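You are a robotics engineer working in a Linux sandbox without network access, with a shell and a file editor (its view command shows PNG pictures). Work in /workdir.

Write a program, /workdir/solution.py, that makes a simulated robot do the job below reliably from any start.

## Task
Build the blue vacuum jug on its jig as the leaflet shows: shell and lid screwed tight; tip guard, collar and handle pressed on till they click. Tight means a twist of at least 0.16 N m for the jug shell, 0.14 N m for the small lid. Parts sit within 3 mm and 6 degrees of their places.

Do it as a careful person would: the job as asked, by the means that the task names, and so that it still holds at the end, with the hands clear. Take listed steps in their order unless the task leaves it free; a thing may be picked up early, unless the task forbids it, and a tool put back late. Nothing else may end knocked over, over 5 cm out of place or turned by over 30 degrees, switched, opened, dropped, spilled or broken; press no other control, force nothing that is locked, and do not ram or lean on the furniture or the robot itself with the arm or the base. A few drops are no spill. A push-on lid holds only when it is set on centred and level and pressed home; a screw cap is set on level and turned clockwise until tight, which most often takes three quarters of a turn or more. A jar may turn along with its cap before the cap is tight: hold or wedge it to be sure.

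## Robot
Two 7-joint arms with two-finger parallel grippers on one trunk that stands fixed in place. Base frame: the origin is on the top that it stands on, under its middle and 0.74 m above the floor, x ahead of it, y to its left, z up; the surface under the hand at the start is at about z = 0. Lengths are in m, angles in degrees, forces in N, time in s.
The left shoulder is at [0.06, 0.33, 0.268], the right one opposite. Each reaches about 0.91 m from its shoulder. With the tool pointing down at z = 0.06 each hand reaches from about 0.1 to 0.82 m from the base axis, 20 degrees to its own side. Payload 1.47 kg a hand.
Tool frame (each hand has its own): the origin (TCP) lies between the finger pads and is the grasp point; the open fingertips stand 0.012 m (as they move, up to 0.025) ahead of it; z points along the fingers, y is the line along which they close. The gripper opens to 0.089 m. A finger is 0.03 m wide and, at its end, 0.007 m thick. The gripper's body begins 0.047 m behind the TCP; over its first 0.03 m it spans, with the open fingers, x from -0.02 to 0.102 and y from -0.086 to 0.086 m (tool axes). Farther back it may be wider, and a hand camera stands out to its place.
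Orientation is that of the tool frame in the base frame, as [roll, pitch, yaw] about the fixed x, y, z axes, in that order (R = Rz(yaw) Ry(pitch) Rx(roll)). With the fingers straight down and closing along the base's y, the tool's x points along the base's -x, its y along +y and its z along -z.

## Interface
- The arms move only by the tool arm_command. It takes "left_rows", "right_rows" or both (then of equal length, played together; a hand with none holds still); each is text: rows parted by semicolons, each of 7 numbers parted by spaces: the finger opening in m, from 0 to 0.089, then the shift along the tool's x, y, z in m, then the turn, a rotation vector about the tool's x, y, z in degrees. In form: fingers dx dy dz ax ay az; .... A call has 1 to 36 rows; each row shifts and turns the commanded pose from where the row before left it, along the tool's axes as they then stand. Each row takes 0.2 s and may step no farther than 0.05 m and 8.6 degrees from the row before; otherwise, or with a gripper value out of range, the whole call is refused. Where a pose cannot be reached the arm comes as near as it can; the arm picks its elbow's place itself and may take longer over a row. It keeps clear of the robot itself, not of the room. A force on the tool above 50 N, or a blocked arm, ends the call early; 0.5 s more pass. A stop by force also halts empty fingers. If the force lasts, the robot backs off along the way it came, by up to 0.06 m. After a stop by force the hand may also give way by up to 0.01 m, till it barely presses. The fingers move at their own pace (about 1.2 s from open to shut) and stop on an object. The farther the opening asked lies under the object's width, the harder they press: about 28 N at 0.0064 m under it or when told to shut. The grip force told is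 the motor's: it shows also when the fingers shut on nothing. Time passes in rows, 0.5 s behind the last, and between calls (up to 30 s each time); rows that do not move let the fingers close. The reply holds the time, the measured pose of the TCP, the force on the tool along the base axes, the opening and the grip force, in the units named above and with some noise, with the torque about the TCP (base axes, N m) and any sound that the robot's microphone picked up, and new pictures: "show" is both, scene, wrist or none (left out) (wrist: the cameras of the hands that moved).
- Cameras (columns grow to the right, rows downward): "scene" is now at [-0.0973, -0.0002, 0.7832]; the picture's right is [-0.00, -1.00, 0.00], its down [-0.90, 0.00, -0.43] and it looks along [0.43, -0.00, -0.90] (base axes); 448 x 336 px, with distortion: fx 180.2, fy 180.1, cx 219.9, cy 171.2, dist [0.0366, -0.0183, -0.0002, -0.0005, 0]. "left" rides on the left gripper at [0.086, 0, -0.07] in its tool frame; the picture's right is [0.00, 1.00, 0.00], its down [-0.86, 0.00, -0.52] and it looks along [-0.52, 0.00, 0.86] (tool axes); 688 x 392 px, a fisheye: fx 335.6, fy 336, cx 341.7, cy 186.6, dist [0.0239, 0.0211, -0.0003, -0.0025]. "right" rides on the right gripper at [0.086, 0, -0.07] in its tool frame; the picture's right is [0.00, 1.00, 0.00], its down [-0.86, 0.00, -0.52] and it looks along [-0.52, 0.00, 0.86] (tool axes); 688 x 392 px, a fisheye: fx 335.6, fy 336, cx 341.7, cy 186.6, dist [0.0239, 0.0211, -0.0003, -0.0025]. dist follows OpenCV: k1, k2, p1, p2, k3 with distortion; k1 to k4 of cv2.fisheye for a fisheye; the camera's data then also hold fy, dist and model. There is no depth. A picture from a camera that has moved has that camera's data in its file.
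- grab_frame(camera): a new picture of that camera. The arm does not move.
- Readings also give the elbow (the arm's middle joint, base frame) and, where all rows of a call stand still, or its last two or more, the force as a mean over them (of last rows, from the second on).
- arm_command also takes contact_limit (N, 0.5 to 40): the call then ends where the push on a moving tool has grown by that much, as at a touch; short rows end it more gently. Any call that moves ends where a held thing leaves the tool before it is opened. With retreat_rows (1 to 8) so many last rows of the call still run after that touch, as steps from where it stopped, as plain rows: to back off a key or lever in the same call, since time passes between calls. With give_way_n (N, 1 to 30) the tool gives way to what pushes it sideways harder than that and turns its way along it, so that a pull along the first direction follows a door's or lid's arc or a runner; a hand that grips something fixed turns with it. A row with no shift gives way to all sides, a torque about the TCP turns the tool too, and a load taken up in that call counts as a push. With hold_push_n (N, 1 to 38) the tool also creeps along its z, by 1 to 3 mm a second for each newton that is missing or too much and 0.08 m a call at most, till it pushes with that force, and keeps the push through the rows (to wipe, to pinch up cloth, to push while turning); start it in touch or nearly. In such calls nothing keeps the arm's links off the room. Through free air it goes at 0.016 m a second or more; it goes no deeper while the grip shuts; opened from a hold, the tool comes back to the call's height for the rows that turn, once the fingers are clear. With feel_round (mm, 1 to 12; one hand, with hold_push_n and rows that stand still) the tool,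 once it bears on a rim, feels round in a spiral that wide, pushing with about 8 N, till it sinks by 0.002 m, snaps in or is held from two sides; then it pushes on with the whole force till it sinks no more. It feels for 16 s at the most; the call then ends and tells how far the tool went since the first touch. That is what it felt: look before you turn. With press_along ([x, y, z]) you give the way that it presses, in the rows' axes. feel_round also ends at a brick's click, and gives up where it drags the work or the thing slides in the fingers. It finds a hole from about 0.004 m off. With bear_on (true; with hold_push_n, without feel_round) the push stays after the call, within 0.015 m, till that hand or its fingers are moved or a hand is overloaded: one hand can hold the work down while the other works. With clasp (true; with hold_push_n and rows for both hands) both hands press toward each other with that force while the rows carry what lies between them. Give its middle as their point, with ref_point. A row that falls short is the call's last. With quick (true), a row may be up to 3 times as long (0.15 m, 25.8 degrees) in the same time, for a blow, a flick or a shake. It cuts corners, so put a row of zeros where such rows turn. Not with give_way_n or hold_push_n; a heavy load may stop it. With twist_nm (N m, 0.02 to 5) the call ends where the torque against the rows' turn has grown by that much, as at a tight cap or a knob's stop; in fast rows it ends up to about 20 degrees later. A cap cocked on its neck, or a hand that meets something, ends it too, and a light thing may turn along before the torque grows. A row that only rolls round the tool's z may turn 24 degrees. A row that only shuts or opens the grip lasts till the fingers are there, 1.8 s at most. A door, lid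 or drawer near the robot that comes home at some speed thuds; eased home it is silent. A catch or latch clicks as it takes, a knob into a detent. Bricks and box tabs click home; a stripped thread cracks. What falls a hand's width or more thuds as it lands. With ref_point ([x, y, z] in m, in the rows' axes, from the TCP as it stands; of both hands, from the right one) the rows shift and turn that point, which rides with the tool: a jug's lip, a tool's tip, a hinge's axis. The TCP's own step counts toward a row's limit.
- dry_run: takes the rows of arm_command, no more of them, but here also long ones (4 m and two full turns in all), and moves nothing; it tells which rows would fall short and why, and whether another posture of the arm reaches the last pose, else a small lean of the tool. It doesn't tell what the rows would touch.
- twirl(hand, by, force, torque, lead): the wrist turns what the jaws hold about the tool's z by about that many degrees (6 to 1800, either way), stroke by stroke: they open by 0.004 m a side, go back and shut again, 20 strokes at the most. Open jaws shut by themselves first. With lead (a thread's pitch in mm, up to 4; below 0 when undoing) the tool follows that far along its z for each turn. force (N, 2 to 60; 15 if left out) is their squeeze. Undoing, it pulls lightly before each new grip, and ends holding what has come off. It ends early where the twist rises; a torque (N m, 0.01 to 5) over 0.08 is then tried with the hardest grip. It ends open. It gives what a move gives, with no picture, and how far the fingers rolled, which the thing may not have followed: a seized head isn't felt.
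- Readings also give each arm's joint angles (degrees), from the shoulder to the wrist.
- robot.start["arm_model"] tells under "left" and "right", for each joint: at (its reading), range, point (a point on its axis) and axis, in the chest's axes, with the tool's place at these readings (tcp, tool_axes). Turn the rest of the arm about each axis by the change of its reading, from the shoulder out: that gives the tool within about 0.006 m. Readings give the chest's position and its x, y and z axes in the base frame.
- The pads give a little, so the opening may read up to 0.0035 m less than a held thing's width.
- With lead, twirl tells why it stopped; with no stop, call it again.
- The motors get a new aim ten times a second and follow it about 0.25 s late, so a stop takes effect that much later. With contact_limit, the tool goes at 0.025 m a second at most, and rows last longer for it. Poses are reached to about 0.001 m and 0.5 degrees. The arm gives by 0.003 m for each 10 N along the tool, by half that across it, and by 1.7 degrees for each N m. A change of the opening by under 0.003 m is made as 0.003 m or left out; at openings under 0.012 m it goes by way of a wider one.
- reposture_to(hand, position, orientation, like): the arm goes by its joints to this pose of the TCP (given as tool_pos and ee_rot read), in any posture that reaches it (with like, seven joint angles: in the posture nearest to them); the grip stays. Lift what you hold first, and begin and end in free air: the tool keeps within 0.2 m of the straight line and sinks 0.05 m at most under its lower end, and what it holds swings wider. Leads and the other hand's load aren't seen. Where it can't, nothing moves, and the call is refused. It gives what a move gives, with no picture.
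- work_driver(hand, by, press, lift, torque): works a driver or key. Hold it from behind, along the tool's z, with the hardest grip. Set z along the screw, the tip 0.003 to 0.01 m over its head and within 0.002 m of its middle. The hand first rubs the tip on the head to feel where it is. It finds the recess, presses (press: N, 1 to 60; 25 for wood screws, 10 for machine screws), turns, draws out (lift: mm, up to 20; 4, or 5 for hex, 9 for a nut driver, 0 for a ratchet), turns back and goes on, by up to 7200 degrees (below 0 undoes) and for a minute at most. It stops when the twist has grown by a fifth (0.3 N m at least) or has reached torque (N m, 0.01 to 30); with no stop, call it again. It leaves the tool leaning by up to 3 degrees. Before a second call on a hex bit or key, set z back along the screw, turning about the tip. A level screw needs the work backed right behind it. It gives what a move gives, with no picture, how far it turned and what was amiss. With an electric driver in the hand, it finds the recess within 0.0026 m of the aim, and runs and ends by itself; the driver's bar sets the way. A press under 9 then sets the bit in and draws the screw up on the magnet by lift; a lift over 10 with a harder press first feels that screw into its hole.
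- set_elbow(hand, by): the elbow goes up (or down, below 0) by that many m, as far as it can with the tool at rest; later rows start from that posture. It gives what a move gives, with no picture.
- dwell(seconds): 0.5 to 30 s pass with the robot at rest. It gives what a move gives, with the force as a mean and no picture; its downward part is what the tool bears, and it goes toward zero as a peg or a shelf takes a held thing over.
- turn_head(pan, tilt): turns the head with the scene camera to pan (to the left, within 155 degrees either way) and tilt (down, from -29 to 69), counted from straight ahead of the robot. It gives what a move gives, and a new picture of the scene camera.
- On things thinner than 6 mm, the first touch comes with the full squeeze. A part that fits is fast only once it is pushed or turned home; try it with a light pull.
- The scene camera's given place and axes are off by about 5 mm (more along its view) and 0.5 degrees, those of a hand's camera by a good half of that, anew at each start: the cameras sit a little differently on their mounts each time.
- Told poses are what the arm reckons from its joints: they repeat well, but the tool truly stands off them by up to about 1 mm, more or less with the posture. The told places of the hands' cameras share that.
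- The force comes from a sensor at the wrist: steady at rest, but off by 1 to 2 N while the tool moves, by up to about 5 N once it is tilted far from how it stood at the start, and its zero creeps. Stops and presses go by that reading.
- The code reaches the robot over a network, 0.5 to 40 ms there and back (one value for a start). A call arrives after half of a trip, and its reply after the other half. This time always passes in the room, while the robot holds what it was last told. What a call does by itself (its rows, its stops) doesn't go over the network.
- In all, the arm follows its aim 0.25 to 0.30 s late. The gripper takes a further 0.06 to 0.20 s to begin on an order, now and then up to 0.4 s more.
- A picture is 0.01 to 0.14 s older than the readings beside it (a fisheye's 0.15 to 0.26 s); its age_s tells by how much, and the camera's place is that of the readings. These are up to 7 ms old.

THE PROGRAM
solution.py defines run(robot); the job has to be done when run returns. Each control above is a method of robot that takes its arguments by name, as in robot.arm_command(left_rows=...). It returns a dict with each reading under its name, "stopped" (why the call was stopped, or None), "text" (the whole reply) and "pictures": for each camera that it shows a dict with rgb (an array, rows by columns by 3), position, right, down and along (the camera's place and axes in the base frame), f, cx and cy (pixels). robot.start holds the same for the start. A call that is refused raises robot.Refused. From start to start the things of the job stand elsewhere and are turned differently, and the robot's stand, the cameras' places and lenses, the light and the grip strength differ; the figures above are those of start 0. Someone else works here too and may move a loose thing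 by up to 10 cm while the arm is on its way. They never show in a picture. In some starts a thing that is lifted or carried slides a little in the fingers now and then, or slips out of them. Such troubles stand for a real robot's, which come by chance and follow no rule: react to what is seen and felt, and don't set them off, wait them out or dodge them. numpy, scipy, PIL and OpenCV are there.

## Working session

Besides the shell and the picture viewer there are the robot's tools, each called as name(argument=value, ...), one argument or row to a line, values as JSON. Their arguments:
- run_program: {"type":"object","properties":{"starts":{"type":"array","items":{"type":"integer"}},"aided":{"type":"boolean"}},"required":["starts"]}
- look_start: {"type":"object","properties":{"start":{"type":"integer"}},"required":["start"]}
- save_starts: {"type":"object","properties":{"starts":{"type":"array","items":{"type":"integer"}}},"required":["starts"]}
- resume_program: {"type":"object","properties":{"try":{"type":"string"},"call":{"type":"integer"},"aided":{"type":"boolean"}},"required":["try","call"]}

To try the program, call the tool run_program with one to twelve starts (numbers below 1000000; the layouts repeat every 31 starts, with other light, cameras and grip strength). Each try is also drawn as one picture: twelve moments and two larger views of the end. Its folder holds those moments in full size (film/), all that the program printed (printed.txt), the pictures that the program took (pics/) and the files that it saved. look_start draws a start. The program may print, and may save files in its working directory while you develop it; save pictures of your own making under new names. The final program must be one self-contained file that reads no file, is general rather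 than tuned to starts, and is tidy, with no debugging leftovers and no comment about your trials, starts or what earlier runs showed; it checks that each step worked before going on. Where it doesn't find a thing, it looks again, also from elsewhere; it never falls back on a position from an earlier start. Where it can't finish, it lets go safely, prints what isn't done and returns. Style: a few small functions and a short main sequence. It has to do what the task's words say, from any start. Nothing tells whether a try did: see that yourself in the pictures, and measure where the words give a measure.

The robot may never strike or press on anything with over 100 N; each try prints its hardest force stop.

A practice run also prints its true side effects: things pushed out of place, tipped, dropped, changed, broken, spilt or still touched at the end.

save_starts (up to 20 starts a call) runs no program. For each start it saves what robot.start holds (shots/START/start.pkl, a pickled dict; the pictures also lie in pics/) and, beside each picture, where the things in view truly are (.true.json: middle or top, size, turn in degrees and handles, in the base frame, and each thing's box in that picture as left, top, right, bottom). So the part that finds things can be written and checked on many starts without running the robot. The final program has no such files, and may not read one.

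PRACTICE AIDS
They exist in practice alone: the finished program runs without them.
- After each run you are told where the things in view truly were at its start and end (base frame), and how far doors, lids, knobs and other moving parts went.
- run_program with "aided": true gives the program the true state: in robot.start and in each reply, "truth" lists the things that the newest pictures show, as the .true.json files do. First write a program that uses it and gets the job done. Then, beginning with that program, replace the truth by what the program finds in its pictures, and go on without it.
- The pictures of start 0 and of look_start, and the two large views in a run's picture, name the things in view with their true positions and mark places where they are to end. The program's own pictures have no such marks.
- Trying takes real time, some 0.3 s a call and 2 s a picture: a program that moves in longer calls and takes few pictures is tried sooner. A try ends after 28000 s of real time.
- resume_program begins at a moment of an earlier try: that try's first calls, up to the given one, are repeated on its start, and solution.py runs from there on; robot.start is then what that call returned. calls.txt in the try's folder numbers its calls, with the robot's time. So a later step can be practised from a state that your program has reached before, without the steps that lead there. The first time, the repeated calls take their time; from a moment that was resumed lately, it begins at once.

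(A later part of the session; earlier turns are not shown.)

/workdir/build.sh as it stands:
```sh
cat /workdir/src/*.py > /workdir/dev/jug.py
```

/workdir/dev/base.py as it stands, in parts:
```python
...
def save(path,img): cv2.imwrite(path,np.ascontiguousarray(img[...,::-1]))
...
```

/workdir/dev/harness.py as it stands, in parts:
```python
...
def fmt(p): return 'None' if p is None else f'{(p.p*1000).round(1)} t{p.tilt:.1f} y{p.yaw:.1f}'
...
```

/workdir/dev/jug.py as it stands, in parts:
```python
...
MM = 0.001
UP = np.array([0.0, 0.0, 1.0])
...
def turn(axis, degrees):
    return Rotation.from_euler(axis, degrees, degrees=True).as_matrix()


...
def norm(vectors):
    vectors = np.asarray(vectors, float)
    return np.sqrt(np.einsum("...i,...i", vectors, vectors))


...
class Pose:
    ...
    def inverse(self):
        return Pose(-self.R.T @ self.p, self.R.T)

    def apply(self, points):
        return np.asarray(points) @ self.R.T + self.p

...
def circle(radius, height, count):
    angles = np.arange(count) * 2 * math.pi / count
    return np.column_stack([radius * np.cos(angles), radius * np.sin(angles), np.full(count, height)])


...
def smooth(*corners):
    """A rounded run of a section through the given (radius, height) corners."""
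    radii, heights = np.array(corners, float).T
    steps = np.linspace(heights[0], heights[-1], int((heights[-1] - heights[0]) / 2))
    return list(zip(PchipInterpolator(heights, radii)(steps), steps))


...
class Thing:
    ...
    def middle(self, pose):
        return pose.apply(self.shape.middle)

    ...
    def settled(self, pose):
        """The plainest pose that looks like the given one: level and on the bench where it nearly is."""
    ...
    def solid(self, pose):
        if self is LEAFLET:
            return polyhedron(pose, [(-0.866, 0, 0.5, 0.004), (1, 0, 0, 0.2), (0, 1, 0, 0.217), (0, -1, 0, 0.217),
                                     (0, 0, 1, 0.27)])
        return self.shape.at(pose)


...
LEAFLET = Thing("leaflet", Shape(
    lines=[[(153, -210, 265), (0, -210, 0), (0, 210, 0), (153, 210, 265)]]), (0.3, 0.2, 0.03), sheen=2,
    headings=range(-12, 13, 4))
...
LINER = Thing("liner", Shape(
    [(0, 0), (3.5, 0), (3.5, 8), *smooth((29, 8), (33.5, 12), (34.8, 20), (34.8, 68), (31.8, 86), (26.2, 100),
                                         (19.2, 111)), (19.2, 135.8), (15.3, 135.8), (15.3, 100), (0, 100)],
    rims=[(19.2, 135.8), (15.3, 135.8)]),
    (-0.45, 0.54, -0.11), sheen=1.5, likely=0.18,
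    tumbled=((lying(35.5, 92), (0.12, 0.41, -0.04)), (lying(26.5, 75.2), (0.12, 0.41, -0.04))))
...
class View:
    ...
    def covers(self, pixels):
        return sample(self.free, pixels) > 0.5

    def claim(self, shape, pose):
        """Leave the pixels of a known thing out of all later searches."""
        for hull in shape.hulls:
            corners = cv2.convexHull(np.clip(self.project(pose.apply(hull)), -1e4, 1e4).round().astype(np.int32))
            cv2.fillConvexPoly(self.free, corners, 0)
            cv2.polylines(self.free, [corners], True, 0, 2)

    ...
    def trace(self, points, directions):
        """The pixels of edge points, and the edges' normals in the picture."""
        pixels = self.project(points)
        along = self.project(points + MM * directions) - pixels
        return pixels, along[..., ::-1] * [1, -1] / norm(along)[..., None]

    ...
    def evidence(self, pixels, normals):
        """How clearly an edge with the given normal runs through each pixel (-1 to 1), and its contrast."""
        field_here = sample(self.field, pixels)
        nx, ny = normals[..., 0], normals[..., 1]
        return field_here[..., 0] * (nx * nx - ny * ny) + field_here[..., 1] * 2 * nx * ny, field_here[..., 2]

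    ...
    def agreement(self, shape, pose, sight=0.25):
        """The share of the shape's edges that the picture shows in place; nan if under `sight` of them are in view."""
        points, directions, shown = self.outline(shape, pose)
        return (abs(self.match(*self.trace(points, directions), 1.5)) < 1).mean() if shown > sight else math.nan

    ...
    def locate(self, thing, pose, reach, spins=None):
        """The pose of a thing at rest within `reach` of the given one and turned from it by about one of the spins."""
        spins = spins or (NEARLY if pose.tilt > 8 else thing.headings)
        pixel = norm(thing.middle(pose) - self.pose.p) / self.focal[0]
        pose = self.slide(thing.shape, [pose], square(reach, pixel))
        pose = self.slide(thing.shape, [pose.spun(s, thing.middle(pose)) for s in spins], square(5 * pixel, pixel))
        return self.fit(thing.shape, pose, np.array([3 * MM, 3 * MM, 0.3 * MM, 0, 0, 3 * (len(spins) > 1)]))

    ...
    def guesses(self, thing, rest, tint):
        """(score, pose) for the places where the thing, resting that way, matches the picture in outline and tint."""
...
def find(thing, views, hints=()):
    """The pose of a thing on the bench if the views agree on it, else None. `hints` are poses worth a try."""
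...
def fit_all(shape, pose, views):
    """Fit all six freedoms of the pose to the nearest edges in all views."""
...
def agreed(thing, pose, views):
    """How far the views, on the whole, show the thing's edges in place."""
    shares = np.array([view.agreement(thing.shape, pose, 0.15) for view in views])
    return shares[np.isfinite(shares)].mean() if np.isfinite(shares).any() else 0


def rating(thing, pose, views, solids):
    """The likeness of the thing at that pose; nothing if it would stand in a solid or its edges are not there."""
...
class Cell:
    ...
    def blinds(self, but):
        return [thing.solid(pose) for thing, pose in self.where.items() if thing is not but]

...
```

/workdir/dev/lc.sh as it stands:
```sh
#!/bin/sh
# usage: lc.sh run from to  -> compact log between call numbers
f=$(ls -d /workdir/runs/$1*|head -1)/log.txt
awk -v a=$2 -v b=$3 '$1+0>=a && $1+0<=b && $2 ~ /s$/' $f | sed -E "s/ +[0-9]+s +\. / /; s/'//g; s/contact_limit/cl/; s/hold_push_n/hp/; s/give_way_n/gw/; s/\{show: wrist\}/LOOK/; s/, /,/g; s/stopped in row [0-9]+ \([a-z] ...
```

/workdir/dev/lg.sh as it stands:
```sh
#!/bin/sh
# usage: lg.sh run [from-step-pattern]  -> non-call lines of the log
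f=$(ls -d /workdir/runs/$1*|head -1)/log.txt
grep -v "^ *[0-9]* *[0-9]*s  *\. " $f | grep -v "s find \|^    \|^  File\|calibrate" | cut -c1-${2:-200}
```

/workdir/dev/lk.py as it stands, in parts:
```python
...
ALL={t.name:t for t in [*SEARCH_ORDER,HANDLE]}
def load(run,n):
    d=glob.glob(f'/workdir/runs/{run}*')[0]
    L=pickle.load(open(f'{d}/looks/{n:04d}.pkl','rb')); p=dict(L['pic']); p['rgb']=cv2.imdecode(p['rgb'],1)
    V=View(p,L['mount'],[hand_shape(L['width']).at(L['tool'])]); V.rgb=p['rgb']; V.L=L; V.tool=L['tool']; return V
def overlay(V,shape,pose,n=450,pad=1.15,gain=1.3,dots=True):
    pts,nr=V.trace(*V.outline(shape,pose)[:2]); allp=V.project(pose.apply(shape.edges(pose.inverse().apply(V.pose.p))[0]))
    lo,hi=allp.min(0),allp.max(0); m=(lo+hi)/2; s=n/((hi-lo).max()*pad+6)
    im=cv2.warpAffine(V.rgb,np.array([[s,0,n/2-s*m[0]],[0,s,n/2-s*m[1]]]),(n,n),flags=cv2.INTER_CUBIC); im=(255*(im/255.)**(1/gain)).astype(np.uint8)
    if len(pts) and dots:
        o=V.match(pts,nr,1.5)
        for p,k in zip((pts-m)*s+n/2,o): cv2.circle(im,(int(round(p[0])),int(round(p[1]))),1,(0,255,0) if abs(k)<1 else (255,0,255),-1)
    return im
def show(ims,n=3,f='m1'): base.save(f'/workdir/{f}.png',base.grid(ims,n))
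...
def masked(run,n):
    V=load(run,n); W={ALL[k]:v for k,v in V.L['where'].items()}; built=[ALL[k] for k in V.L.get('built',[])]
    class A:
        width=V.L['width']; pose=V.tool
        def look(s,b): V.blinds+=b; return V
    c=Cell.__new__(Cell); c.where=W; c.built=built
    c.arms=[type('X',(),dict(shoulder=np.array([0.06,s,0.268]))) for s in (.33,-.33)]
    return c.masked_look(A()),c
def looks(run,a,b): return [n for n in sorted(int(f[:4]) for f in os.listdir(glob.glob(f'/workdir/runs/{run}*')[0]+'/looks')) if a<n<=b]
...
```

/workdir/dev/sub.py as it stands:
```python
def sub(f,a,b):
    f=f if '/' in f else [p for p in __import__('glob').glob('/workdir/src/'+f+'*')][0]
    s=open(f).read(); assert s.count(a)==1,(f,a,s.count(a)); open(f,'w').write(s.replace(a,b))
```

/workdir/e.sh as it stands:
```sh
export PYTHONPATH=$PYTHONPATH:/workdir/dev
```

```bash
cd /workdir; ls runs | tail -13 | tr '\n' ' '; ls runs/062_start164; cat runs/062_start164/printed.txt | tail -5; sh dev/lg.sh 062_start185 170; sh dev/lg.sh 062_start164 170 | sed -n '/STEP liner/,/STEP trim/p'
```

```text
061_start134 062_start133 062_start164 062_start165 062_start166 062_start167 062_start176 062_start179 062_start181 062_start182 062_start183 062_start184 062_start185 calls.txt
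film
film.png
log.txt
looks
pics
printed.txt
solution.py
state_210.pkl
state_253.pkl
state_290.pkl
state_363.pkl
state_391.pkl
state_535.pkl
state_562.pkl
state_606.pkl
state_655.pkl
state_685.pkl
state_96.pkl
moving the base cap to a free place
liner: the left hand did not get there (stopped in row 5 (left hand): the held thing left the tool; the commanded pose is now the measured one)
shell: it is not where it was
shell: the right hand did not get there (stopped in row 4 (right hand): the held thing left the tool; the commanded pose is now the measured one)
the jug is built
 88  455s === STEP base cap
 90  469s PRINT moving the liner to a free place
 90  469s take liner left lean 90 rest 0 0 cost 3.0 [  55.   23.    0.  108.  -13.   66. -125.]
 94  476s close_look liner [0.13, 0.3] [313.9  -7.5  37.2] t92.0 y174.1 | err [ 6.4 -4.5 -9.2] truth t75 y102.0
 94  476s restage TROUBLE it is not where it was [0.13, 0.3]
 94  476s PRINT liner: it is not where it was
107  512s scan liner at [ 0.38 -0.01  0.02] h0.16 [0.19, 0.0, 0.0, 0.0] [308.9  -8.8  23.9] t73.9 y-105.6 | err [-0.9 -0.9 -1.2] truth t75 y102.0
120  544s scan liner at [ 0.37 -0.01 -0.  ] h0.015 [0.21, 0.21, 0.21, 0.21] [309.1  -8.9  24.3] t73.7 y-99.7 | err [-0.7 -1.  -0.7] truth t75 y102.0
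122  549s recover liner [309.1  -8.9  28.8] t73.7 y-1.8
122  554s PRINT moving the liner to a free place
122  554s take liner right lean 75 rest 0 0 cost 2.5 [ 44.  -1.   0. 142.  11.  32.  34.]
126  560s close_look liner [0.12, 0.26] [309.1  -8.9  28.8] t73.7 y-1.8 | err [-0.7 -1.   3.8] truth t75 y102.0
126  560s restage TROUBLE it is not where it was [0.12, 0.26]
126  560s PRINT liner: it is not where it was
140  586s scan liner at [ 0.37 -0.01  0.02] h0.16 [0.18, 0.0, 0.0, 0.0] [309.2  -8.9  23.6] t73.5 y-94.0 | err [-0.8 -1.  -1.1] truth t75 y102.0
153  619s scan liner at [ 0.37 -0.01 -0.  ] h0.015 [0.2, 0.2, 0.2, 0.19] [309.   -8.9  24.4] t74.0 y-91.2 | err [-0.8 -1.  -0.9] truth t75 y102.0
155  625s recover liner [309.   -8.9  28.9] t74.0 y-1.8
155  632s PRINT moving the liner to a free place
155  632s take liner right lean 75 rest 0 0 cost 2.5 [ 44.  -1.   0. 141.  12.  32.  33.]
159  638s close_look liner [0.15, 0.21] [309.   -8.9  28.9] t74.0 y-1.8 | err [-0.8 -1.   3.6] truth t75 y102.0
159  638s restage TROUBLE it is not where it was [0.15, 0.21]
159  638s PRINT liner: it is not where it was
159  638s Traceback (most recent call last):
jug.Trouble: it is not where it was

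During handling of the above exception, another exception occurred:

Traceback (most recent call last):
SystemError: dev abort

159  638s END
290  919s === STEP liner
290  921s take liner left lean 0 rest 0 0 cost 0.0 [  2.   9.   0. 110.  -0.  61.   2.]
293  928s close_look liner [0.79, 0.89] [570.2 309.2  -0.1] t0.3 y-0.0 | err [ 0.9  0.2 -0.2] truth t0 y79.0
297  932s close_look liner [0.69, 0.78] [569.6 309.1   0.3] t0.1 y-0.0 | err [0.6 0.  0.2] truth t0 y79.0
302  940s PRINT liner: the left hand did not get there (stopped in row 5 (left hand): the held thing left the tool; the commanded pose is now the measured one)
320  968s scan liner at [0.57 0.31 0.02] h0.16 [0.48, 0.0, 0.0, 0.0] [569.6 309.2   0.4] t0.5 y152.0 | err [1.5 0.6 0.3] truth t0 y78.0
335  996s scan liner at [0.57 0.31 0.  ] h0.015 [0.5, 0.5, 0.5, 0.5] [569.4 309.2  -0. ] t0.5 y168.5 | err [ 1.3  0.6 -0.1] truth t0 y78.0
337 1003s recover liner [569.3 308.6   0. ] t0.0 y-98.2
337 1006s take liner left lean 0 rest 0 0 cost 0.0 [  2.   9.   0. 110.  -0.  61.   4.]
340 1012s close_look liner [0.74, 0.89] [569.7 309.4   0.2] t0.6 y-98.2 | err [1.5 0.7 0.1] truth t0 y78.0
344 1017s close_look liner [0.69, 0.76] [569.3 309.   -0. ] t0.4 y-98.2 | err [ 1.2  0.5 -0.1] truth t0 y78.0
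354 1035s refit liner [0.62, 0.81, 0.8] moved [-0.2  0.3 -0.4] [-0.  0. -0.] | err [ 0.5 -0.9  0.4] truth t0 y26.0
354 1035s line_up [0.64] [280.1   9.4  26. ] t0.0 y-150.3 shift [ 0.7 -0.4  0. ]
357 1040s lower 0.8
361 1045s inspect liner True [0.78] [-1.   0.7 -0.8] t0.7 y0.0 | err [ 0.7 -0.  -0.9] truth t0 y26.0
363 1048s === STEP gasket
363 1050s take gasket right lean 20 rest 0 0 cost 0.7 [ 70.   9.   0. 140.  -0.  11.   0.]
369 1060s close_look gasket [0.24, 0.9] [218.5 163.4   0. ] t0.0 y0.0 | err [-0.5  0.4 -0.5] truth t0 y-162.0
373 1065s close_look gasket [0.85, 0.93] [218.3 163.7   0. ] t0.0 y0.0 | err [-0.7  0.7 -0.5] truth t0 y-162.0
383 1083s refit gasket [0.6, 0.7, 0.75] moved [ 0.  -0.2 -0.6] [0. 0. 0.] | err [ 0.1 -0.2  0.5] truth t1 y-163.0
383 1084s line_up [0.51] [277.7  10.6 153.5] t0.0 y-0.3 shift [-1.7  0.7  0. ]
385 1089s lower 0.2
389 1096s inspect gasket True [0.84] [ 0.5 -0.3  0. ] t4.2 y-0.0 | err [-0.5  0.6 -0. ] truth t0 y-162.0
391 1099s === STEP shell
391 1100s take shell right lean 0 rest 0 0 cost 0.0 [-21.  -2.   0. 123.   0.  59.  -1.]
395 1107s close_look shell [0.05, 0.06] [ 480.  -490.2    0. ] t0.0 y-60.0 | err [ 18.  -43.2   0.2] truth t0 y70.0
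395 1107s PRINT shell: it is not where it was
409 1130s scan shell at [ 0.48 -0.49  0.02] h0.16 [0.53, -0.0, 0.0, -0.0] [ 461.6 -445.9    0.3] t0.2 y167.4 | err [-0.2  1.2  0.5] truth t0 y70.0
422 1155s scan shell at [ 0.46 -0.45  0.  ] h0.015 [0.58, 0.57, 0.56, 0.56] [ 461.3 -446.4    0.2] t0.2 y-147.5 | err [-0.5  0.8  0.4] truth t0 y70.0
424 1160s recover shell [ 461.5 -446.2    0. ] t0.0 y39.1
424 1162s take shell right lean 0 rest 0 0 cost 0.0 [-16.  -8.   0. 130.   0.  59.   5.]
428 1167s close_look shell [0.81, 0.83] [ 461.8 -446.3    0. ] t0.0 y39.1 | err [-0.2  0.7  0.2] truth t0 y70.0
432 1172s close_look shell [0.66, 0.7] [ 462.4 -446.4    0. ] t0.0 y39.1 | err [0.4 0.6 0.2] truth t0 y70.0
438 1179s PRINT shell: the right hand did not get there (stopped in row 4 (right hand): the held thing left the tool; the commanded pose is now the measured one)
455 1204s scan shell at [ 0.46 -0.45  0.02] h0.16 [0.57, -0.0, 0.0, 0.0] [ 460.7 -446.     0.1] t0.2 y15.5 | err [-0.2  0.1  0.3] truth t0 y71.0
468 1229s scan shell at [ 0.46 -0.45 -0.  ] h0.015 [0.57, 0.57, 0.57, 0.56] [ 460.7 -445.8    0.2] t0.2 y-142.0 | err [-0.2  0.3  0.4] truth t0 y71.0
470 1234s recover shell [ 460.8 -445.7    0. ] t0.0 y32.0
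470 1236s take shell right lean 0 rest 0 0 cost 0.0 [-16.  -9.   0. 130.   0.  59.  -8.]
474 1240s close_look shell [0.79, 0.81] [ 461.1 -445.9    0. ] t0.0 y32.0 | err [0.1 0.1 0.2] truth t0 y71.0
478 1245s close_look shell [0.61, 0.67] [ 461.8 -445.7    0. ] t0.0 y32.0 | err [0.8 0.3 0.2] truth t0 y71.0
488 1264s refit shell [0.21, 0.52, 0.76] moved [-0.7 -0.1  4.8] [ 0.2 -0.8  0. ] | err [0.  0.6 0.3] truth t1 y158.0
488 1264s line_up [0.96] [279.1   9.7  24. ] t0.0 y119.7 shift [-0.3 -0.2  0. ]
491 1279s refit shell [0.64, 0.66, 0.66] moved [-0.  0.  0.] [-0.  0.  0.] | err [-0.1  0.9  0.6] truth t0 y158.0
491 1279s line_up [1.0] [278.9   9.5  24. ] t0.0 y119.7 shift [-0.2 -0.1  0. ]
494 1291s lower 0.2
533 1455s inspect shell True [0.64] [ 1.7 -2.4  2.1] t0.3 y-0.0 | err [-0.1  2.   2.3] truth t0 y-26.0
535 1457s === STEP trim ring
```

```bash
cd /workdir && . ./e.sh; sh dev/lc.sh 062_start164 298 303 210; sh dev/lc.sh 062_start164 433 439 210; grep "find liner" runs/062_start185/log.txt
python - <<'E'
from lk import *
ims=[]
P=Pose([.3091,-.0089,.0243],turn('z',-1.8)@turn('y',73.7))
ns=looks('062_start185',90,126); print(ns)
for n in [94]+ns[-5:]:
    V=load('062_start185',n); ims.append(overlay(V,LINER.shape,P,450,1.15))
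print(V.L['truth'].get('glass liner'))
show(ims,3)
E
```

```text
298 arm l 1 531.7 [0.5695,0.3093,0.1459] [-180.0,0.2,0.0] q2.2 F [-0.1,0.0,-0.2] M [-0.01,0.0,0.0] w 0.0508 0.1 
299 arm l 2 533.8 [0.5695,0.3094,0.1459] [-180.0,0.1,0.0] q2.2 F [-0.2,-0.1,0.3] M [0.01,-0.03,0.0] w 0.0372 22.7 
300 arm l 1 LOOK 534.5 [0.5695,0.3094,0.1459] [-180.0,0.1,0.0] q2.2 F [0.2,-0.3,0.3] M [0.04,0.04,0.0] w 0.0372 22.2 
301 arm l 5 536.4 [0.5698,0.3089,0.1625] [-180.0,0.1,0.0] q2.2 F [0.5,-0.2,0.4] M [0.02,0.09,0.0] w 0.0312 0.0 [the held thing left the tool
302 dwe l 1 {seconds: 0.5} 537.4 [0.5697,0.3089,0.1624] [-180.0,0.1,0.0] q2.2 F [0.5,-0.1,0.3] M [0.0,0.08,0.0] w 0.0312 0.0 
302 940s PRINT liner: the left hand did not get there (the held thing left the tool
303 arm l 3 538.5 [0.5697,0.3089,0.1624] [-180.0,0.1,0.0] q2.2 F [0.0,-0.1,0.4] M [0.01,0.02,0.0] w 0.0312 0.0 
433 arm r 1 741.7 [0.463,-0.4467,0.1465] [-179.8,0.2,-20.8] q4.7 F [1.4,0.6,0.2] M [-0.1,0.21,0.01] w 0.064 0.0 
434 arm r 2 743.7 [0.463,-0.4466,0.1465] [-179.8,0.2,-20.8] q4.7 F [1.2,0.7,0.4] M [-0.11,0.18,0.01] w 0.0508 27.1 
435 arm r 1 LOOK 744.4 [0.463,-0.4466,0.1465] [-179.8,0.2,-20.8] q4.7 F [1.4,0.8,0.2] M [-0.15,0.19,0.02] w 0.0508 26.8 
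436 arm r 5 746.0 [0.4624,-0.4462,0.1625] [-179.8,0.2,-20.8] q4.8 F [1.3,0.6,-0.7] M [-0.08,0.2,0.01] w 0.0508 26.7 
437 arm r 4 747.3 [0.4619,-0.4459,0.2069] [-179.8,0.0,-20.8] q5.0 F [0.9,1.0,-0.1] M [-0.15,0.15,0.0] w 0.0432 0.0 [the held thing left the tool
438 dwe r 1 {seconds: 0.5} 748.3 [0.4621,-0.446,0.2069] [-179.8,0.1,-20.8] q5.0 F [1.3,0.8,0.0] M [-0.13,0.21,0.0] w 0.0432 0.1 
438 1179s PRINT shell: the right hand did not get there (the held thing left the tool
439 arm r 3 749.4 [0.4621,-0.446,0.2069] [-179.8,0.1,-20.8] q5.0 F [1.2,0.6,0.3] M [-0.09,0.2,0.0] w 0.0432 0.2 
 70  391s find liner n=6 [313.9  -7.5  35.5] t92.0 y174.1
[94, 99, 102, 104, 107, 112, 115, 117, 120, 126]
{'name': 'glass liner', 'centre': [0.375, -0.01, 0.044], 'size': [0.07, 0.07, 0.136], 'yaw': 102.0, 'tilt': 75, 'foot_top_z': [-0.022, 0.109]}
```

View /workdir/m1.png

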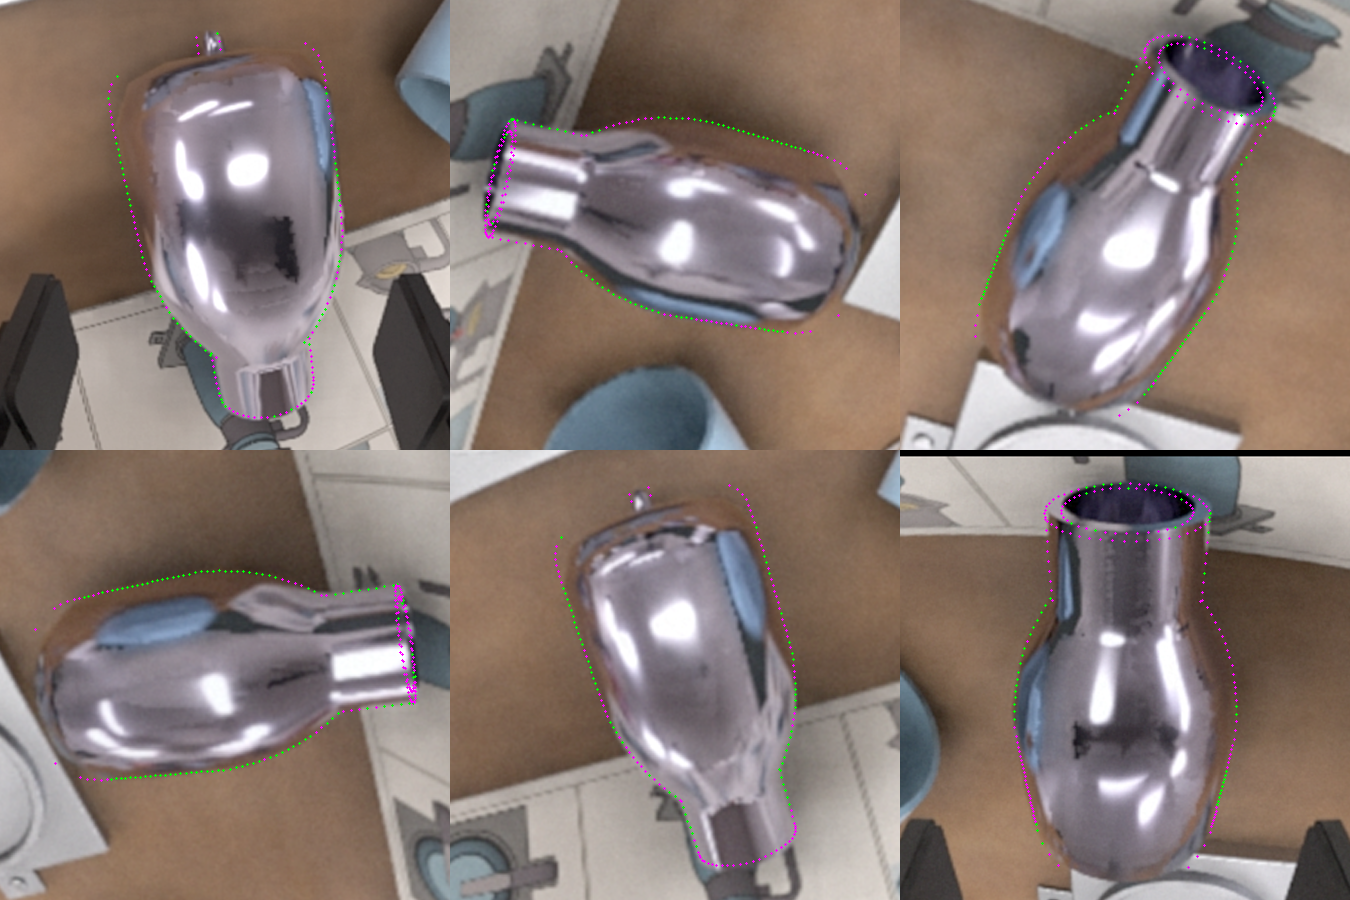

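```bash
cd /workdir && . ./e.sh; cat > dev/x19.py <<'E'
from lk import *
Vs=[load('062_start185',n) for n in looks('062_start185',90,160)]
Vs=[V for V in Vs]
c=np.array([.375,-.010,.044])
def P(c,az,t): R=turn('z',az)@turn('y',t); return Pose(c-R@[0,0,.0679],R)
def sil(V,pose,r,z,slope):
    eye=pose.inverse().apply(V.pose.p); out=[]
    cs=(r+slope*(eye[2]-z))/norm(eye[:2])
    if abs(cs)>=1: return []
    for s in(-1,1):
        a=math.atan2(eye[1],eye[0])+s*math.acos(cs); o=np.array([math.cos(a),math.sin(a),0]); d=slope*o+UP
        out.append((pose.apply(r*o+z*UP),pose.R@d/norm(d)))
    return out
def ev(pose,r,z,slope):
    s=[]
    for V in Vs:
        x=sil(V,pose,r*MM,z*MM,slope)
        if x:
            p,d=np.array(x).transpose(1,0,2); px,n=V.trace(p,d); ok=V.covers(px); e,k=V.evidence(px,n); s+=list((e*np.minimum(k,.08)/.08)[ok])
    return np.mean(s) if s else 0
pose=P(c,-1.5,75)
for z in (8,9,10,12,14,16,19,22,26,30,35,40,50,60,70,80,90,100,106,111,116,125,133):
    best=max((ev(pose,r,z,s),r,s) for r in np.arange(12,38,.5) for s in ((0,.15,.3,.5,.8,1.2,2) if z<45 else (0,-.15,-.3,-.5,-.7)))
    print(z,np.round(best,2),round(float(np.interp(z*MM,LINER.shape.section[3:-5,1],LINER.shape.section[3:-5,0]))*1000,1))
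E
time python dev/x19.py
```

```text
8 [ 0.56 12.    2.  ] 29.0
9 [ 0.59 14.5   2.  ] 30.4
10 [ 0.47 26.    0.8 ] 31.8
12 [ 0.52 27.5   0.5 ] 33.4
14 [ 0.59 29.    0.5 ] 34.0
16 [ 0.61 30.    0.5 ] 34.5
19 [ 0.65 32.    0.8 ] 34.8
22 [ 0.57 33.    0.5 ] 34.8
26 [ 0.53 34.    0.  ] 34.8
30 [ 0.56 23.5   0.15] 34.8
35 [ 0.6 25.   0. ] 34.8
40 [ 0.71 25.    0.15] 34.8
50 [ 0.68 28.5  -0.15] 34.8
60 [ 0.66 27.5  -0.15] 34.8
70 [ 0.61 30.    0.  ] 34.7
80 [ 0.58 32.5  -0.15] 33.2
90 [ 0.63 26.5  -0.5 ] 30.6
100 [ 0.48 19.5  -0.3 ] 26.2
106 [ 0.49 13.   -0.3 ] 22.7
111 [ 0.64 12.5  -0.15] 20.7
116 [ 0.61 15.    0.  ] 20.7
125 [ 0.7 14.   0. ] 20.7
133 [ 0.46 17.    0.  ] 20.7
real	0m13.931s
user	0m14.005s
sys	0m0.127s
```

```bash
cd /workdir && . ./e.sh; python - <<'E'
s=open('dev/x19.py').read().split('pose=P(c,-1.5,75)')[0]
s+='''
pose=P(c,-1.5,75)
Z=np.arange(4,137,2); Rr=np.arange(10,40,.5)
def slopes(z): return (.3,.6,1,1.6) if z<20 else (0,.15,.35) if z<40 else (0,) if z<64 or z>114 else (-.1,-.25,-.45,-.65)
M=np.array([[max(ev(pose,r,z,s) for s in slopes(z)) for r in Rr] for z in Z])
im=cv2.resize(np.uint8(np.clip(M.T[::-1],0,.7)*360),None,fx=20,fy=5,interpolation=cv2.INTER_NEAREST); im=np.dstack([im]*3)
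for r,z in LINER.shape.section*1000: cv2.circle(im,(int((z-3)*10),int((39.75-r)*10)),2,(255,0,0),-1)
for z in range(10,140,10): cv2.putText(im,str(z),((z-3)*10,290),0,.4,(0,255,0))
for r in range(15,40,5): cv2.putText(im,str(r),(0,int((39.75-r)*10)),0,.4,(0,255,0))
base.save('/workdir/m1.png',im)
'''
exec(s)
E
```

```text
(no output)
```

View /workdir/m1.png

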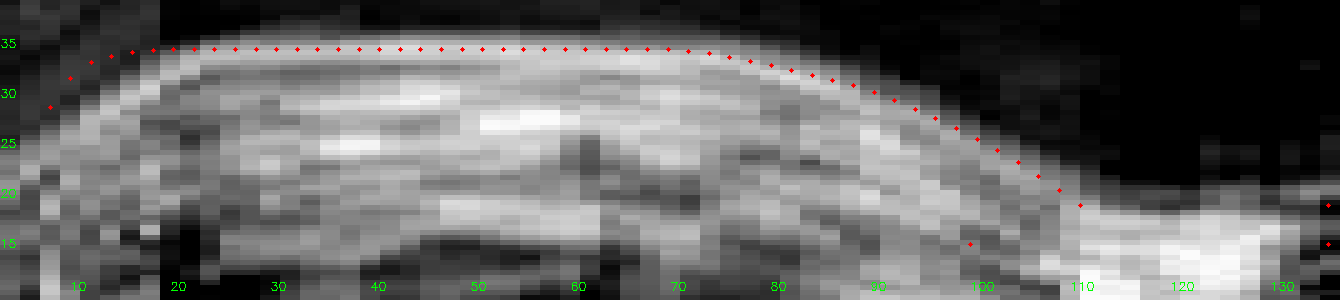

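```bash
cd /workdir && . ./e.sh; python - <<'E'
from sub import sub
sub('2','''    [(0, 0), (3.5, 0), (3.5, 8), *smooth((29, 8), (33.5, 12), (34.8, 20), (34.8, 68), (31.8, 86), (26.2, 100),
                                         (19.2, 111)), (19.2, 135.8), (15.3, 135.8), (15.3, 100), (0, 100)],''','''    [(0, 0), (3.5, 0), (3.5, 8), *smooth((24, 8), (29, 14), (34, 23), (34.8, 30), (34.8, 68), (31.8, 86), (26.2, 100),
                                         (19.2, 111)), (19.2, 135.8), (15.3, 135.8), (15.3, 100), (0, 100)],''')
E
sh build.sh; cat > dev/x20.py <<'E'
from lk import *
from harness import fmt
run='062_start185'
c=np.array([.375,-.010,.044]); R=turn('z',-1.5)@turn('y',75); T=Pose(c-R@[0,0,.0679],R)
ns=[n for n in looks(run,30,70) if load(run,n).L['by']=='overview']; print(ns)
Vs=[load(run,n) for n in ns]; W=Vs[-1].L['where']
for V in Vs:
    for k,p in W.items():
        if k=='leaflet': V.blinds.append(LEAFLET.solid(p))
        elif k not in('cup','liner'): V.claim(ALL[k].shape,p)
print(fmt(T),fmt(LINER.settled(T)),[round(V.agreement(LINER.shape,V.locate(LINER,T,.005)),2) for V in Vs])
for V in Vs:
    print([(round(float(s),2),fmt(p)) for rest,tint in LINER.tumbled for s,p in V.guesses(LINER,rest,tint)[:2] if s>.2 and norm(LINER.middle(p)-c)<.05])
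print(fmt(find(LINER,Vs)))
for n in (94,126,159):
    V=load(run,n); p=V.locate(LINER,LINER.settled(T),.01); print(n,V.agreement(LINER.shape,LINER.settled(T)),V.agreement(LINER.shape,p),fmt(p))
Vs=[masked(run,n)[0] for n in (112,115,117,120)]; p=fit_all(LINER.shape,T,Vs); print(fmt(p),rating(LINER,p,Vs,[lambda p:p[...,2]]),agreed(LINER,p,Vs))
Vs=[load(run,n) for n in (94,126,159)]
show([overlay(V,LINER.shape,V.locate(LINER,LINER.settled(T),.01),450) for V in Vs],3)
E
python dev/x20.py
```

```text
[38, 45, 53, 61, 65, 70]
[309.4  -8.3  26.4] t75.0 y-1.5 [309.4  -8.3  26.9] t75.0 y-1.5 [np.float64(0.61), np.float64(0.5), np.float64(0.61), np.float64(0.62), np.float64(0.52), nan]
[(0.53, '[462.  -19.1  35.5] t92.0 y-0.0'), (0.46, '[430.5 -27.2  35.5] t92.0 y-10.0'), (0.53, '[317.1  -8.2  26.5] t75.2 y-10.0'), (0.46, '[429.3   7.2  26.5] t75.2 y-170.0')]
[(0.53, '[316.7  -5.3  35.5] t92.0 y180.0'), (0.47, '[424.   -5.3  35.5] t92.0 y-0.0'), (0.5, '[316.1  -9.1  26.5] t75.2 y0.0'), (0.49, '[429.3 -36.5  26.5] t75.2 y170.0')]
[(0.42, '[332.2  30.6  35.5] t92.0 y160.0'), (0.42, '[452.5   8.5  26.5] t75.2 y170.0'), (0.41, '[302.1  16.2  26.5] t75.2 y-30.0')]
[(0.54, '[321.5 -13.5  35.5] t92.0 y-170.0'), (0.47, '[426.7   6.6  35.5] t92.0 y10.0'), (0.51, '[316.1  -5.3  26.5] t75.2 y0.0')]
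[(0.37, '[310.  -24.9  26.5] t75.2 y10.0')]
[]
[311.7  -8.6  26.4] t75.2 y-2.7
94 0.2602739726027397 0.547945205479452 [309.1  -9.1  26.8] t75.0 y-1.4
126 0.20103092783505155 0.5721649484536082 [309.9  -8.4  26.7] t75.0 y-2.1
159 0.22164948453608246 0.5618556701030928 [309.8  -8.4  26.6] t75.0 y-2.1
[309.2  -8.6  25.1] t74.4 y42.3 0.25119640967293133 0.6739966998836636
```

View /workdir/m1.png

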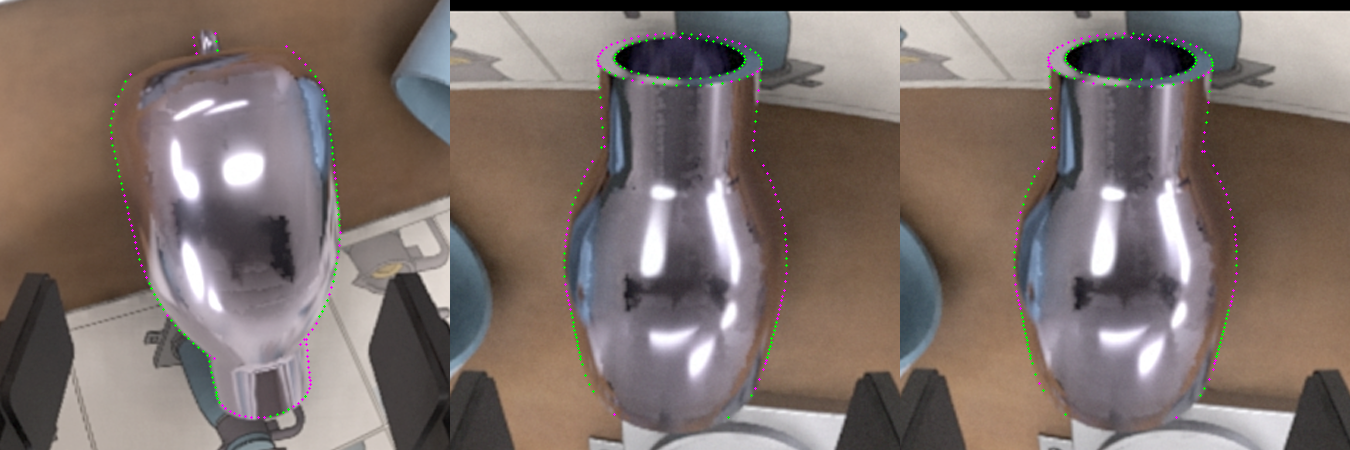

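```bash
cd /workdir && . ./e.sh; sh dev/lg.sh 062_start184 170 | sed -n '/STEP collar/,/STEP strainer/p'; echo; sh dev/lg.sh 062_start176 170 | sed -n '/STEP collar/,/STEP strainer/p'
```

```text
399 1192s === STEP collar
399 1193s take collar right lean 0 rest 0 0 cost 0.0 [ 34.  -8.   0. 149.   0.  39.   7.]
403 1199s close_look collar [0.33, 0.7] [ 361.4 -127.3    0. ] t0.0 y-114.5 | err [-0.6 -0.3  0. ] truth t0 y-113.0
407 1204s close_look collar [0.49, 0.53] [ 361.2 -127.5    0. ] t0.0 y-114.5 | err [-0.8 -0.5  0. ] truth t0 y-113.0
416 1220s refit collar [0.79, 0.86, 0.85] moved [ 0. -0. -0.] [ 0. -0.  0.] | err [-0.5 -1.5 -0.2] truth t0 y-89.0
416 1220s line_up [0.74] [279.5  10.4 149. ] t0.0 y-90.1 shift [0.  0.2 0. ]
418 1228s lower 0.3
427 1249s inspect collar True [0.67] [ 0.1  0.3 -0.4] t0.3 y-0.0 | err [-0.2 -0.7 -0.4] truth t0 y-89.0
429 1251s === STEP handle
429 1252s take handle right lean 0 rest 0 0 cost 0.0 [ 14. -17.   0. 141.   0.  56. 104.]
433 1258s close_look handle [0.05, 0.99] [ 414.7 -250.7    0. ] t0.0 y90.2 | err [-0.3  0.3  0.5] truth t0 y90.0
437 1262s close_look handle [0.97, 0.98] [ 414.6 -250.7    0. ] t0.0 y90.2 | err [-0.4  0.3  0.5] truth t0 y90.0
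448 1283s refit handle [0.4, 0.46, 0.63] moved [-4.2 -0.2  5.1] [-0.  -4.6  0. ] | err [-0.3 -1.3 -1.4] truth t5 y-90.0
448 1283s line_up [0.45] [280.   70.7  68. ] t0.0 y-90.1 shift [0.4 3.3 0. ]
452 1294s lower 8.5
456 1304s lower 8.3
460 1313s lower 8.3
464 1323s lower 8.2
468 1333s lower 8.4
472 1343s lower 8.3
476 1353s lower 8.4
480 1363s lower 8.3
484 1373s lower 9.0
488 1382s lower 8.9
492 1392s lower 9.1
496 1403s lower 9.1
500 1413s lower 9.0
504 1422s lower 9.1
508 1433s lower 8.8
512 1442s lower 8.7
516 1452s lower 8.9
520 1462s lower 8.9
524 1472s lower 8.7
528 1482s lower 9.0
532 1492s lower 8.9
532 1492s PRINT handle: it stays 8 mm too high
539 1508s refit handle [0.54, 0.69, 0.93] moved [-2.2  0.4 -0.1] [-0.1 -2.2  0. ] | err [ 0.1  0.9 -0.6] truth t2 y90.0
543 1516s lower -0.1
548 1522s take handle right lean 0 rest 0 0 cost 0.0 [ 14. -17.   0. 141.   0.  56. 104.]
552 1528s close_look handle [0.71, 0.97] [ 415.2 -250.6    0. ] t0.0 y90.1 | err [ 0.2  0.4 -0.5] truth t0 y90.0
556 1532s close_look handle [0.98, 0.98] [ 415.2 -250.7    0. ] t0.0 y90.1 | err [ 0.2  0.3 -0.5] truth t0 y90.0
567 1555s refit handle [0.43, 0.71, 0.61] moved [ 0.2 -0.4  0.1] [ 0.  0. -0.] | err [-0.7  0.2 -0.2] truth t0 y-90.0
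567 1555s line_up [0.54] [280.   71.1  68. ] t0.0 y-90.1 shift [0.3 3.6 0. ]
571 1565s lower 9.5
575 1575s lower 9.4
579 1585s lower 9.4
583 1594s lower 9.3
587 1604s lower 9.3
591 1614s lower 9.3
595 1623s lower 9.1
599 1633s lower 9.3
603 1642s lower 9.1
607 1651s lower 9.4
611 1659s lower 9.5
615 1669s lower 9.4
619 1679s lower 9.4
623 1690s lower 9.4
627 1701s lower 9.3
631 1712s lower 8.8
635 1722s lower 9.2
639 1731s lower 9.3
643 1740s lower 9.3
647 1749s lower 9.2
651 1759s lower 9.3
651 1759s PRINT handle: it stays 9 mm too high
657 1774s refit handle [0.15, 0.97, 0.6] moved [-0.3  1.1 -0.4] [-0.1 -0.   0.1] | err [-0.3 -0.1  0.1] truth t0 y90.0
661 1780s lower 10.5
665 1784s lower 9.2
669 1789s lower 10.6
673 1793s lower 10.1
677 1797s lower 10.3
681 1801s lower 9.2
685 1805s lower 10.2
689 1810s lower 10.4
693 1814s lower 10.4
696 1819s lower 0.1
701 1825s take handle right lean 0 rest 0 0 cost 0.0 [ 14. -17.   0. 141.   0.  56. 104.]
705 1830s close_look handle [0.17, 0.97] [ 414.3 -250.9    0. ] t0.0 y90.5 | err [-0.7  0.1 -0.5] truth t0 y90.0
709 1834s close_look handle [0.82, 0.96] [ 414.5 -250.2    0. ] t0.0 y90.5 | err [-0.5  0.8 -0.5] truth t0 y90.0
721 1854s refit handle [0.61, 0.76, 0.68] moved [ 0.2 -0.2  0.6] [ 0.  0. -0.] | err [-0.9 -0.2 -0.8] truth t0 y-90.0
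721 1854s line_up [0.46] [279.9  71.   68. ] t0.0 y-90.1 shift [0.2 3.6 0. ]
725 1864s lower 8.8
729 1874s lower 8.8
733 1884s lower 8.8
737 1893s lower 8.9
741 1902s lower 8.8
745 1911s lower 8.9
749 1920s lower 8.9
753 1931s lower 8.7
757 1943s lower 8.8
761 1953s lower 8.8
765 1963s lower 8.9
769 1971s lower 8.9
773 1980s lower 8.9
777 1988s lower 8.6
781 1996s lower 8.9
785 2004s lower 8.7
789 2013s lower 8.8
793 2021s lower 8.8
797 2030s lower 8.8
801 2038s lower 8.8
805 2047s lower 8.8
805 2047s PRINT handle: it stays 9 mm too high
811 2061s refit handle [0.51, 0.63, 0.96] moved [-3.5 -0.   0.7] [-0.1 -3.6  0. ] | err [-0.3  0.9  0.2] truth t4 y91.0
815 2068s lower -0.1
820 2074s take handle right lean 0 rest 0 0 cost 0.0 [ 14. -18.   0. 141.   0.  56. 104.]
824 2080s close_look handle [0.95, 0.96] [ 414.7 -250.7    0. ] t0.0 y90.2 | err [-0.3  0.3 -0.5] truth t0 y90.0
829 2084s close_look handle [0.81, 0.91] [ 414.3 -250.5    0. ] t0.0 y90.2 | err [-0.7  0.5 -0.5] truth t0 y90.0
841 2105s refit handle [0.65, 0.68, 0.59] moved [-0.  0.  0.] [ 0.  0. -0.] | err [ 0.4 -0.3  0.3] truth t1 y-90.0
841 2105s line_up [0.36] [279.7  67.6  68. ] t0.0 y-90.1 shift [0.  0.2 0. ]
843 2114s lower 0.4
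858 2149s inspect handle True [0.71] [ 2.7 -0.9  1.1] t0.8 y1.1 | err [-0.4 -2.2  1.5] truth t0 y-89.0
860 2152s === STEP strainer

414 1285s === STEP collar
414 1287s take collar right lean 0 rest 0 0 cost 0.0 [ 11. -17.   0. 158.   0.  39.  15.]
418 1294s close_look collar [0.25, 0.69] [ 371.1 -270.     0. ] t0.0 y-164.8 | err [-0.9 -0.   0. ] truth t0 y-164.0
422 1299s close_look collar [0.48, 0.52] [ 370.9 -269.9    0. ] t0.0 y-164.8 | err [-1.1  0.1  0. ] truth t0 y-164.0
432 1319s refit collar [0.63, 0.81, 0.81] moved [ 0.2  0.3 -0. ] [-0. -0.  0.] | err [ 0.2 -0.5 -0.2] truth t0 y-90.0
432 1319s line_up [0.53] [281.3 112.7 149. ] t0.0 y-90.1 shift [1.2 2.6 0. ]
435 1330s lower 9.5
440 1348s lower 1.8
449 1370s inspect collar False [0.67] [ 3.2 -1.2 -0.7] t0.5 y-0.6 | err [ 0.  -1.4 -0.7] truth t0 y-90.0
449 1370s PRINT the collar is fast, though the picture does not show it quite in its place
451 1372s === STEP handle
451 1374s take handle left lean 0 rest 0 0 cost 0.0 [ 53.  25.   0.  90.   0.  65. -37.]
455 1379s close_look handle [0.46, 1.0] [ 415.3 -150.5    0. ] t0.0 y90.1 | err [0.3 0.5 0.5] truth t0 y90.0
459 1384s close_look handle [0.67, 0.99] [ 415.  -150.7    0. ] t0.0 y90.1 | err [-0.   0.3  0.5] truth t0 y90.0
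471 1406s refit handle [0.42, 0.46, 0.62] moved [-4.9  0.4  7. ] [-0.1 -5.1  0.1] | err [ 0.4 -3.8 -7.5] truth t0 y-90.0
471 1406s line_up [nan] [281.4 169.9  68. ] t0.0 y-90.1 shift [1.2 2.6 0. ]
474 1415s lower 4.1
483 1423s PRINT handle: it does not click
503 1457s scan handle at [0.28 0.17 0.1 ] h0.04 [0.0, 0.0, 0.0, 0.0] [278.4 159.7  67. ] t3.3 y-19.8 | err [  37.9 -126.5  123.4] truth t90 y178.0
519 1489s scan handle at [0.28 0.17 0.02] h0.16 [0.46, 0.0, 0.0, 0.0] [233.4 224.4   9.3] t91.0 y178.1 | err [-2.5 -0.1  0.2] truth t90 y178.0
534 1515s scan handle at [ 0.24  0.28 -0.  ] h0.015 [0.54, 0.54, 0.54, 0.54] [233.9 224.    7.4] t89.9 y177.9 | err [-1.8 -0.5 -0.5] truth t90 y178.0
537 1522s recover handle [233.9 224.    8.5] t89.9 y177.9
537 1524s PRINT moving the handle to a free place
537 1524s take handle left lean 45 rest 0 0 cost 5.2 [ -39.   -8.    0.  160.   34.   66. -155.]
542 1531s close_look handle [0.55, 0.6] [233.6 223.5   8.5] t89.9 y177.5 | err [-1.6 -1.   0.5] truth t90 y178.0
546 1536s close_look handle [0.55, 0.59] [233.4 223.2   8.5] t89.9 y177.5 | err [-1.8 -1.4  0.5] truth t90 y178.0
557 1555s refit handle [0.51, 0.64, 0.62] moved [-0.1  0.3 -0.1] [-0. -0.  0.] | err [ 1.4  1.6 -1.9] truth t1 y91.0
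562 1562s lower 8.0
566 1567s lower 7.8
570 1572s lower 8.0
574 1577s lower -1.5
577 1580s restage handle True [ 415.  -150.7    0. ] t0.0 y90.1
580 1585s take handle left lean 0 rest 0 0 cost 0.0 [ 53.  25.   0.  90.   0.  65. -37.]
584 1592s close_look handle [0.91, 0.94] [ 414.7 -150.8    0. ] t0.0 y90.6 | err [-0.3 -0.8 -0.5] truth t1 y90.0
588 1596s close_look handle [0.82, 0.98] [ 414.9 -149.5    0. ] t0.0 y90.6 | err [-0.1  0.5 -0.5] truth t1 y90.0
600 1617s refit handle [0.54, 0.6, 0.7] moved [-0.1  0.2  0.6] [-0.  0.  0.] | err [-0.  -0.6 -0.7] truth t1 y-90.0
600 1617s line_up [nan] [281.4 169.9  68. ] t0.0 y-90.1 shift [1.2 2.6 0. ]
603 1625s lower 7.9
607 1634s lower 7.9
611 1644s lower 7.9
615 1654s lower 7.9
619 1665s lower 7.8
623 1677s lower 7.6
627 1686s lower 7.7
631 1695s lower 7.8
635 1704s lower 8.0
639 1713s lower 7.8
643 1723s lower 7.8
647 1732s lower 7.8
651 1741s lower 7.8
655 1750s lower 7.9
659 1758s lower 7.9
662 1766s lower -1.3
678 1808s inspect handle False [0.68] [ 6.8 -2.   2. ] t1.4 y0.5 | err [-0.1 -3.5  2.4] truth t0 y-90.0
678 1808s PRINT the handle is fast, though the picture does not show it quite in its place
680 1811s === STEP strainer
```

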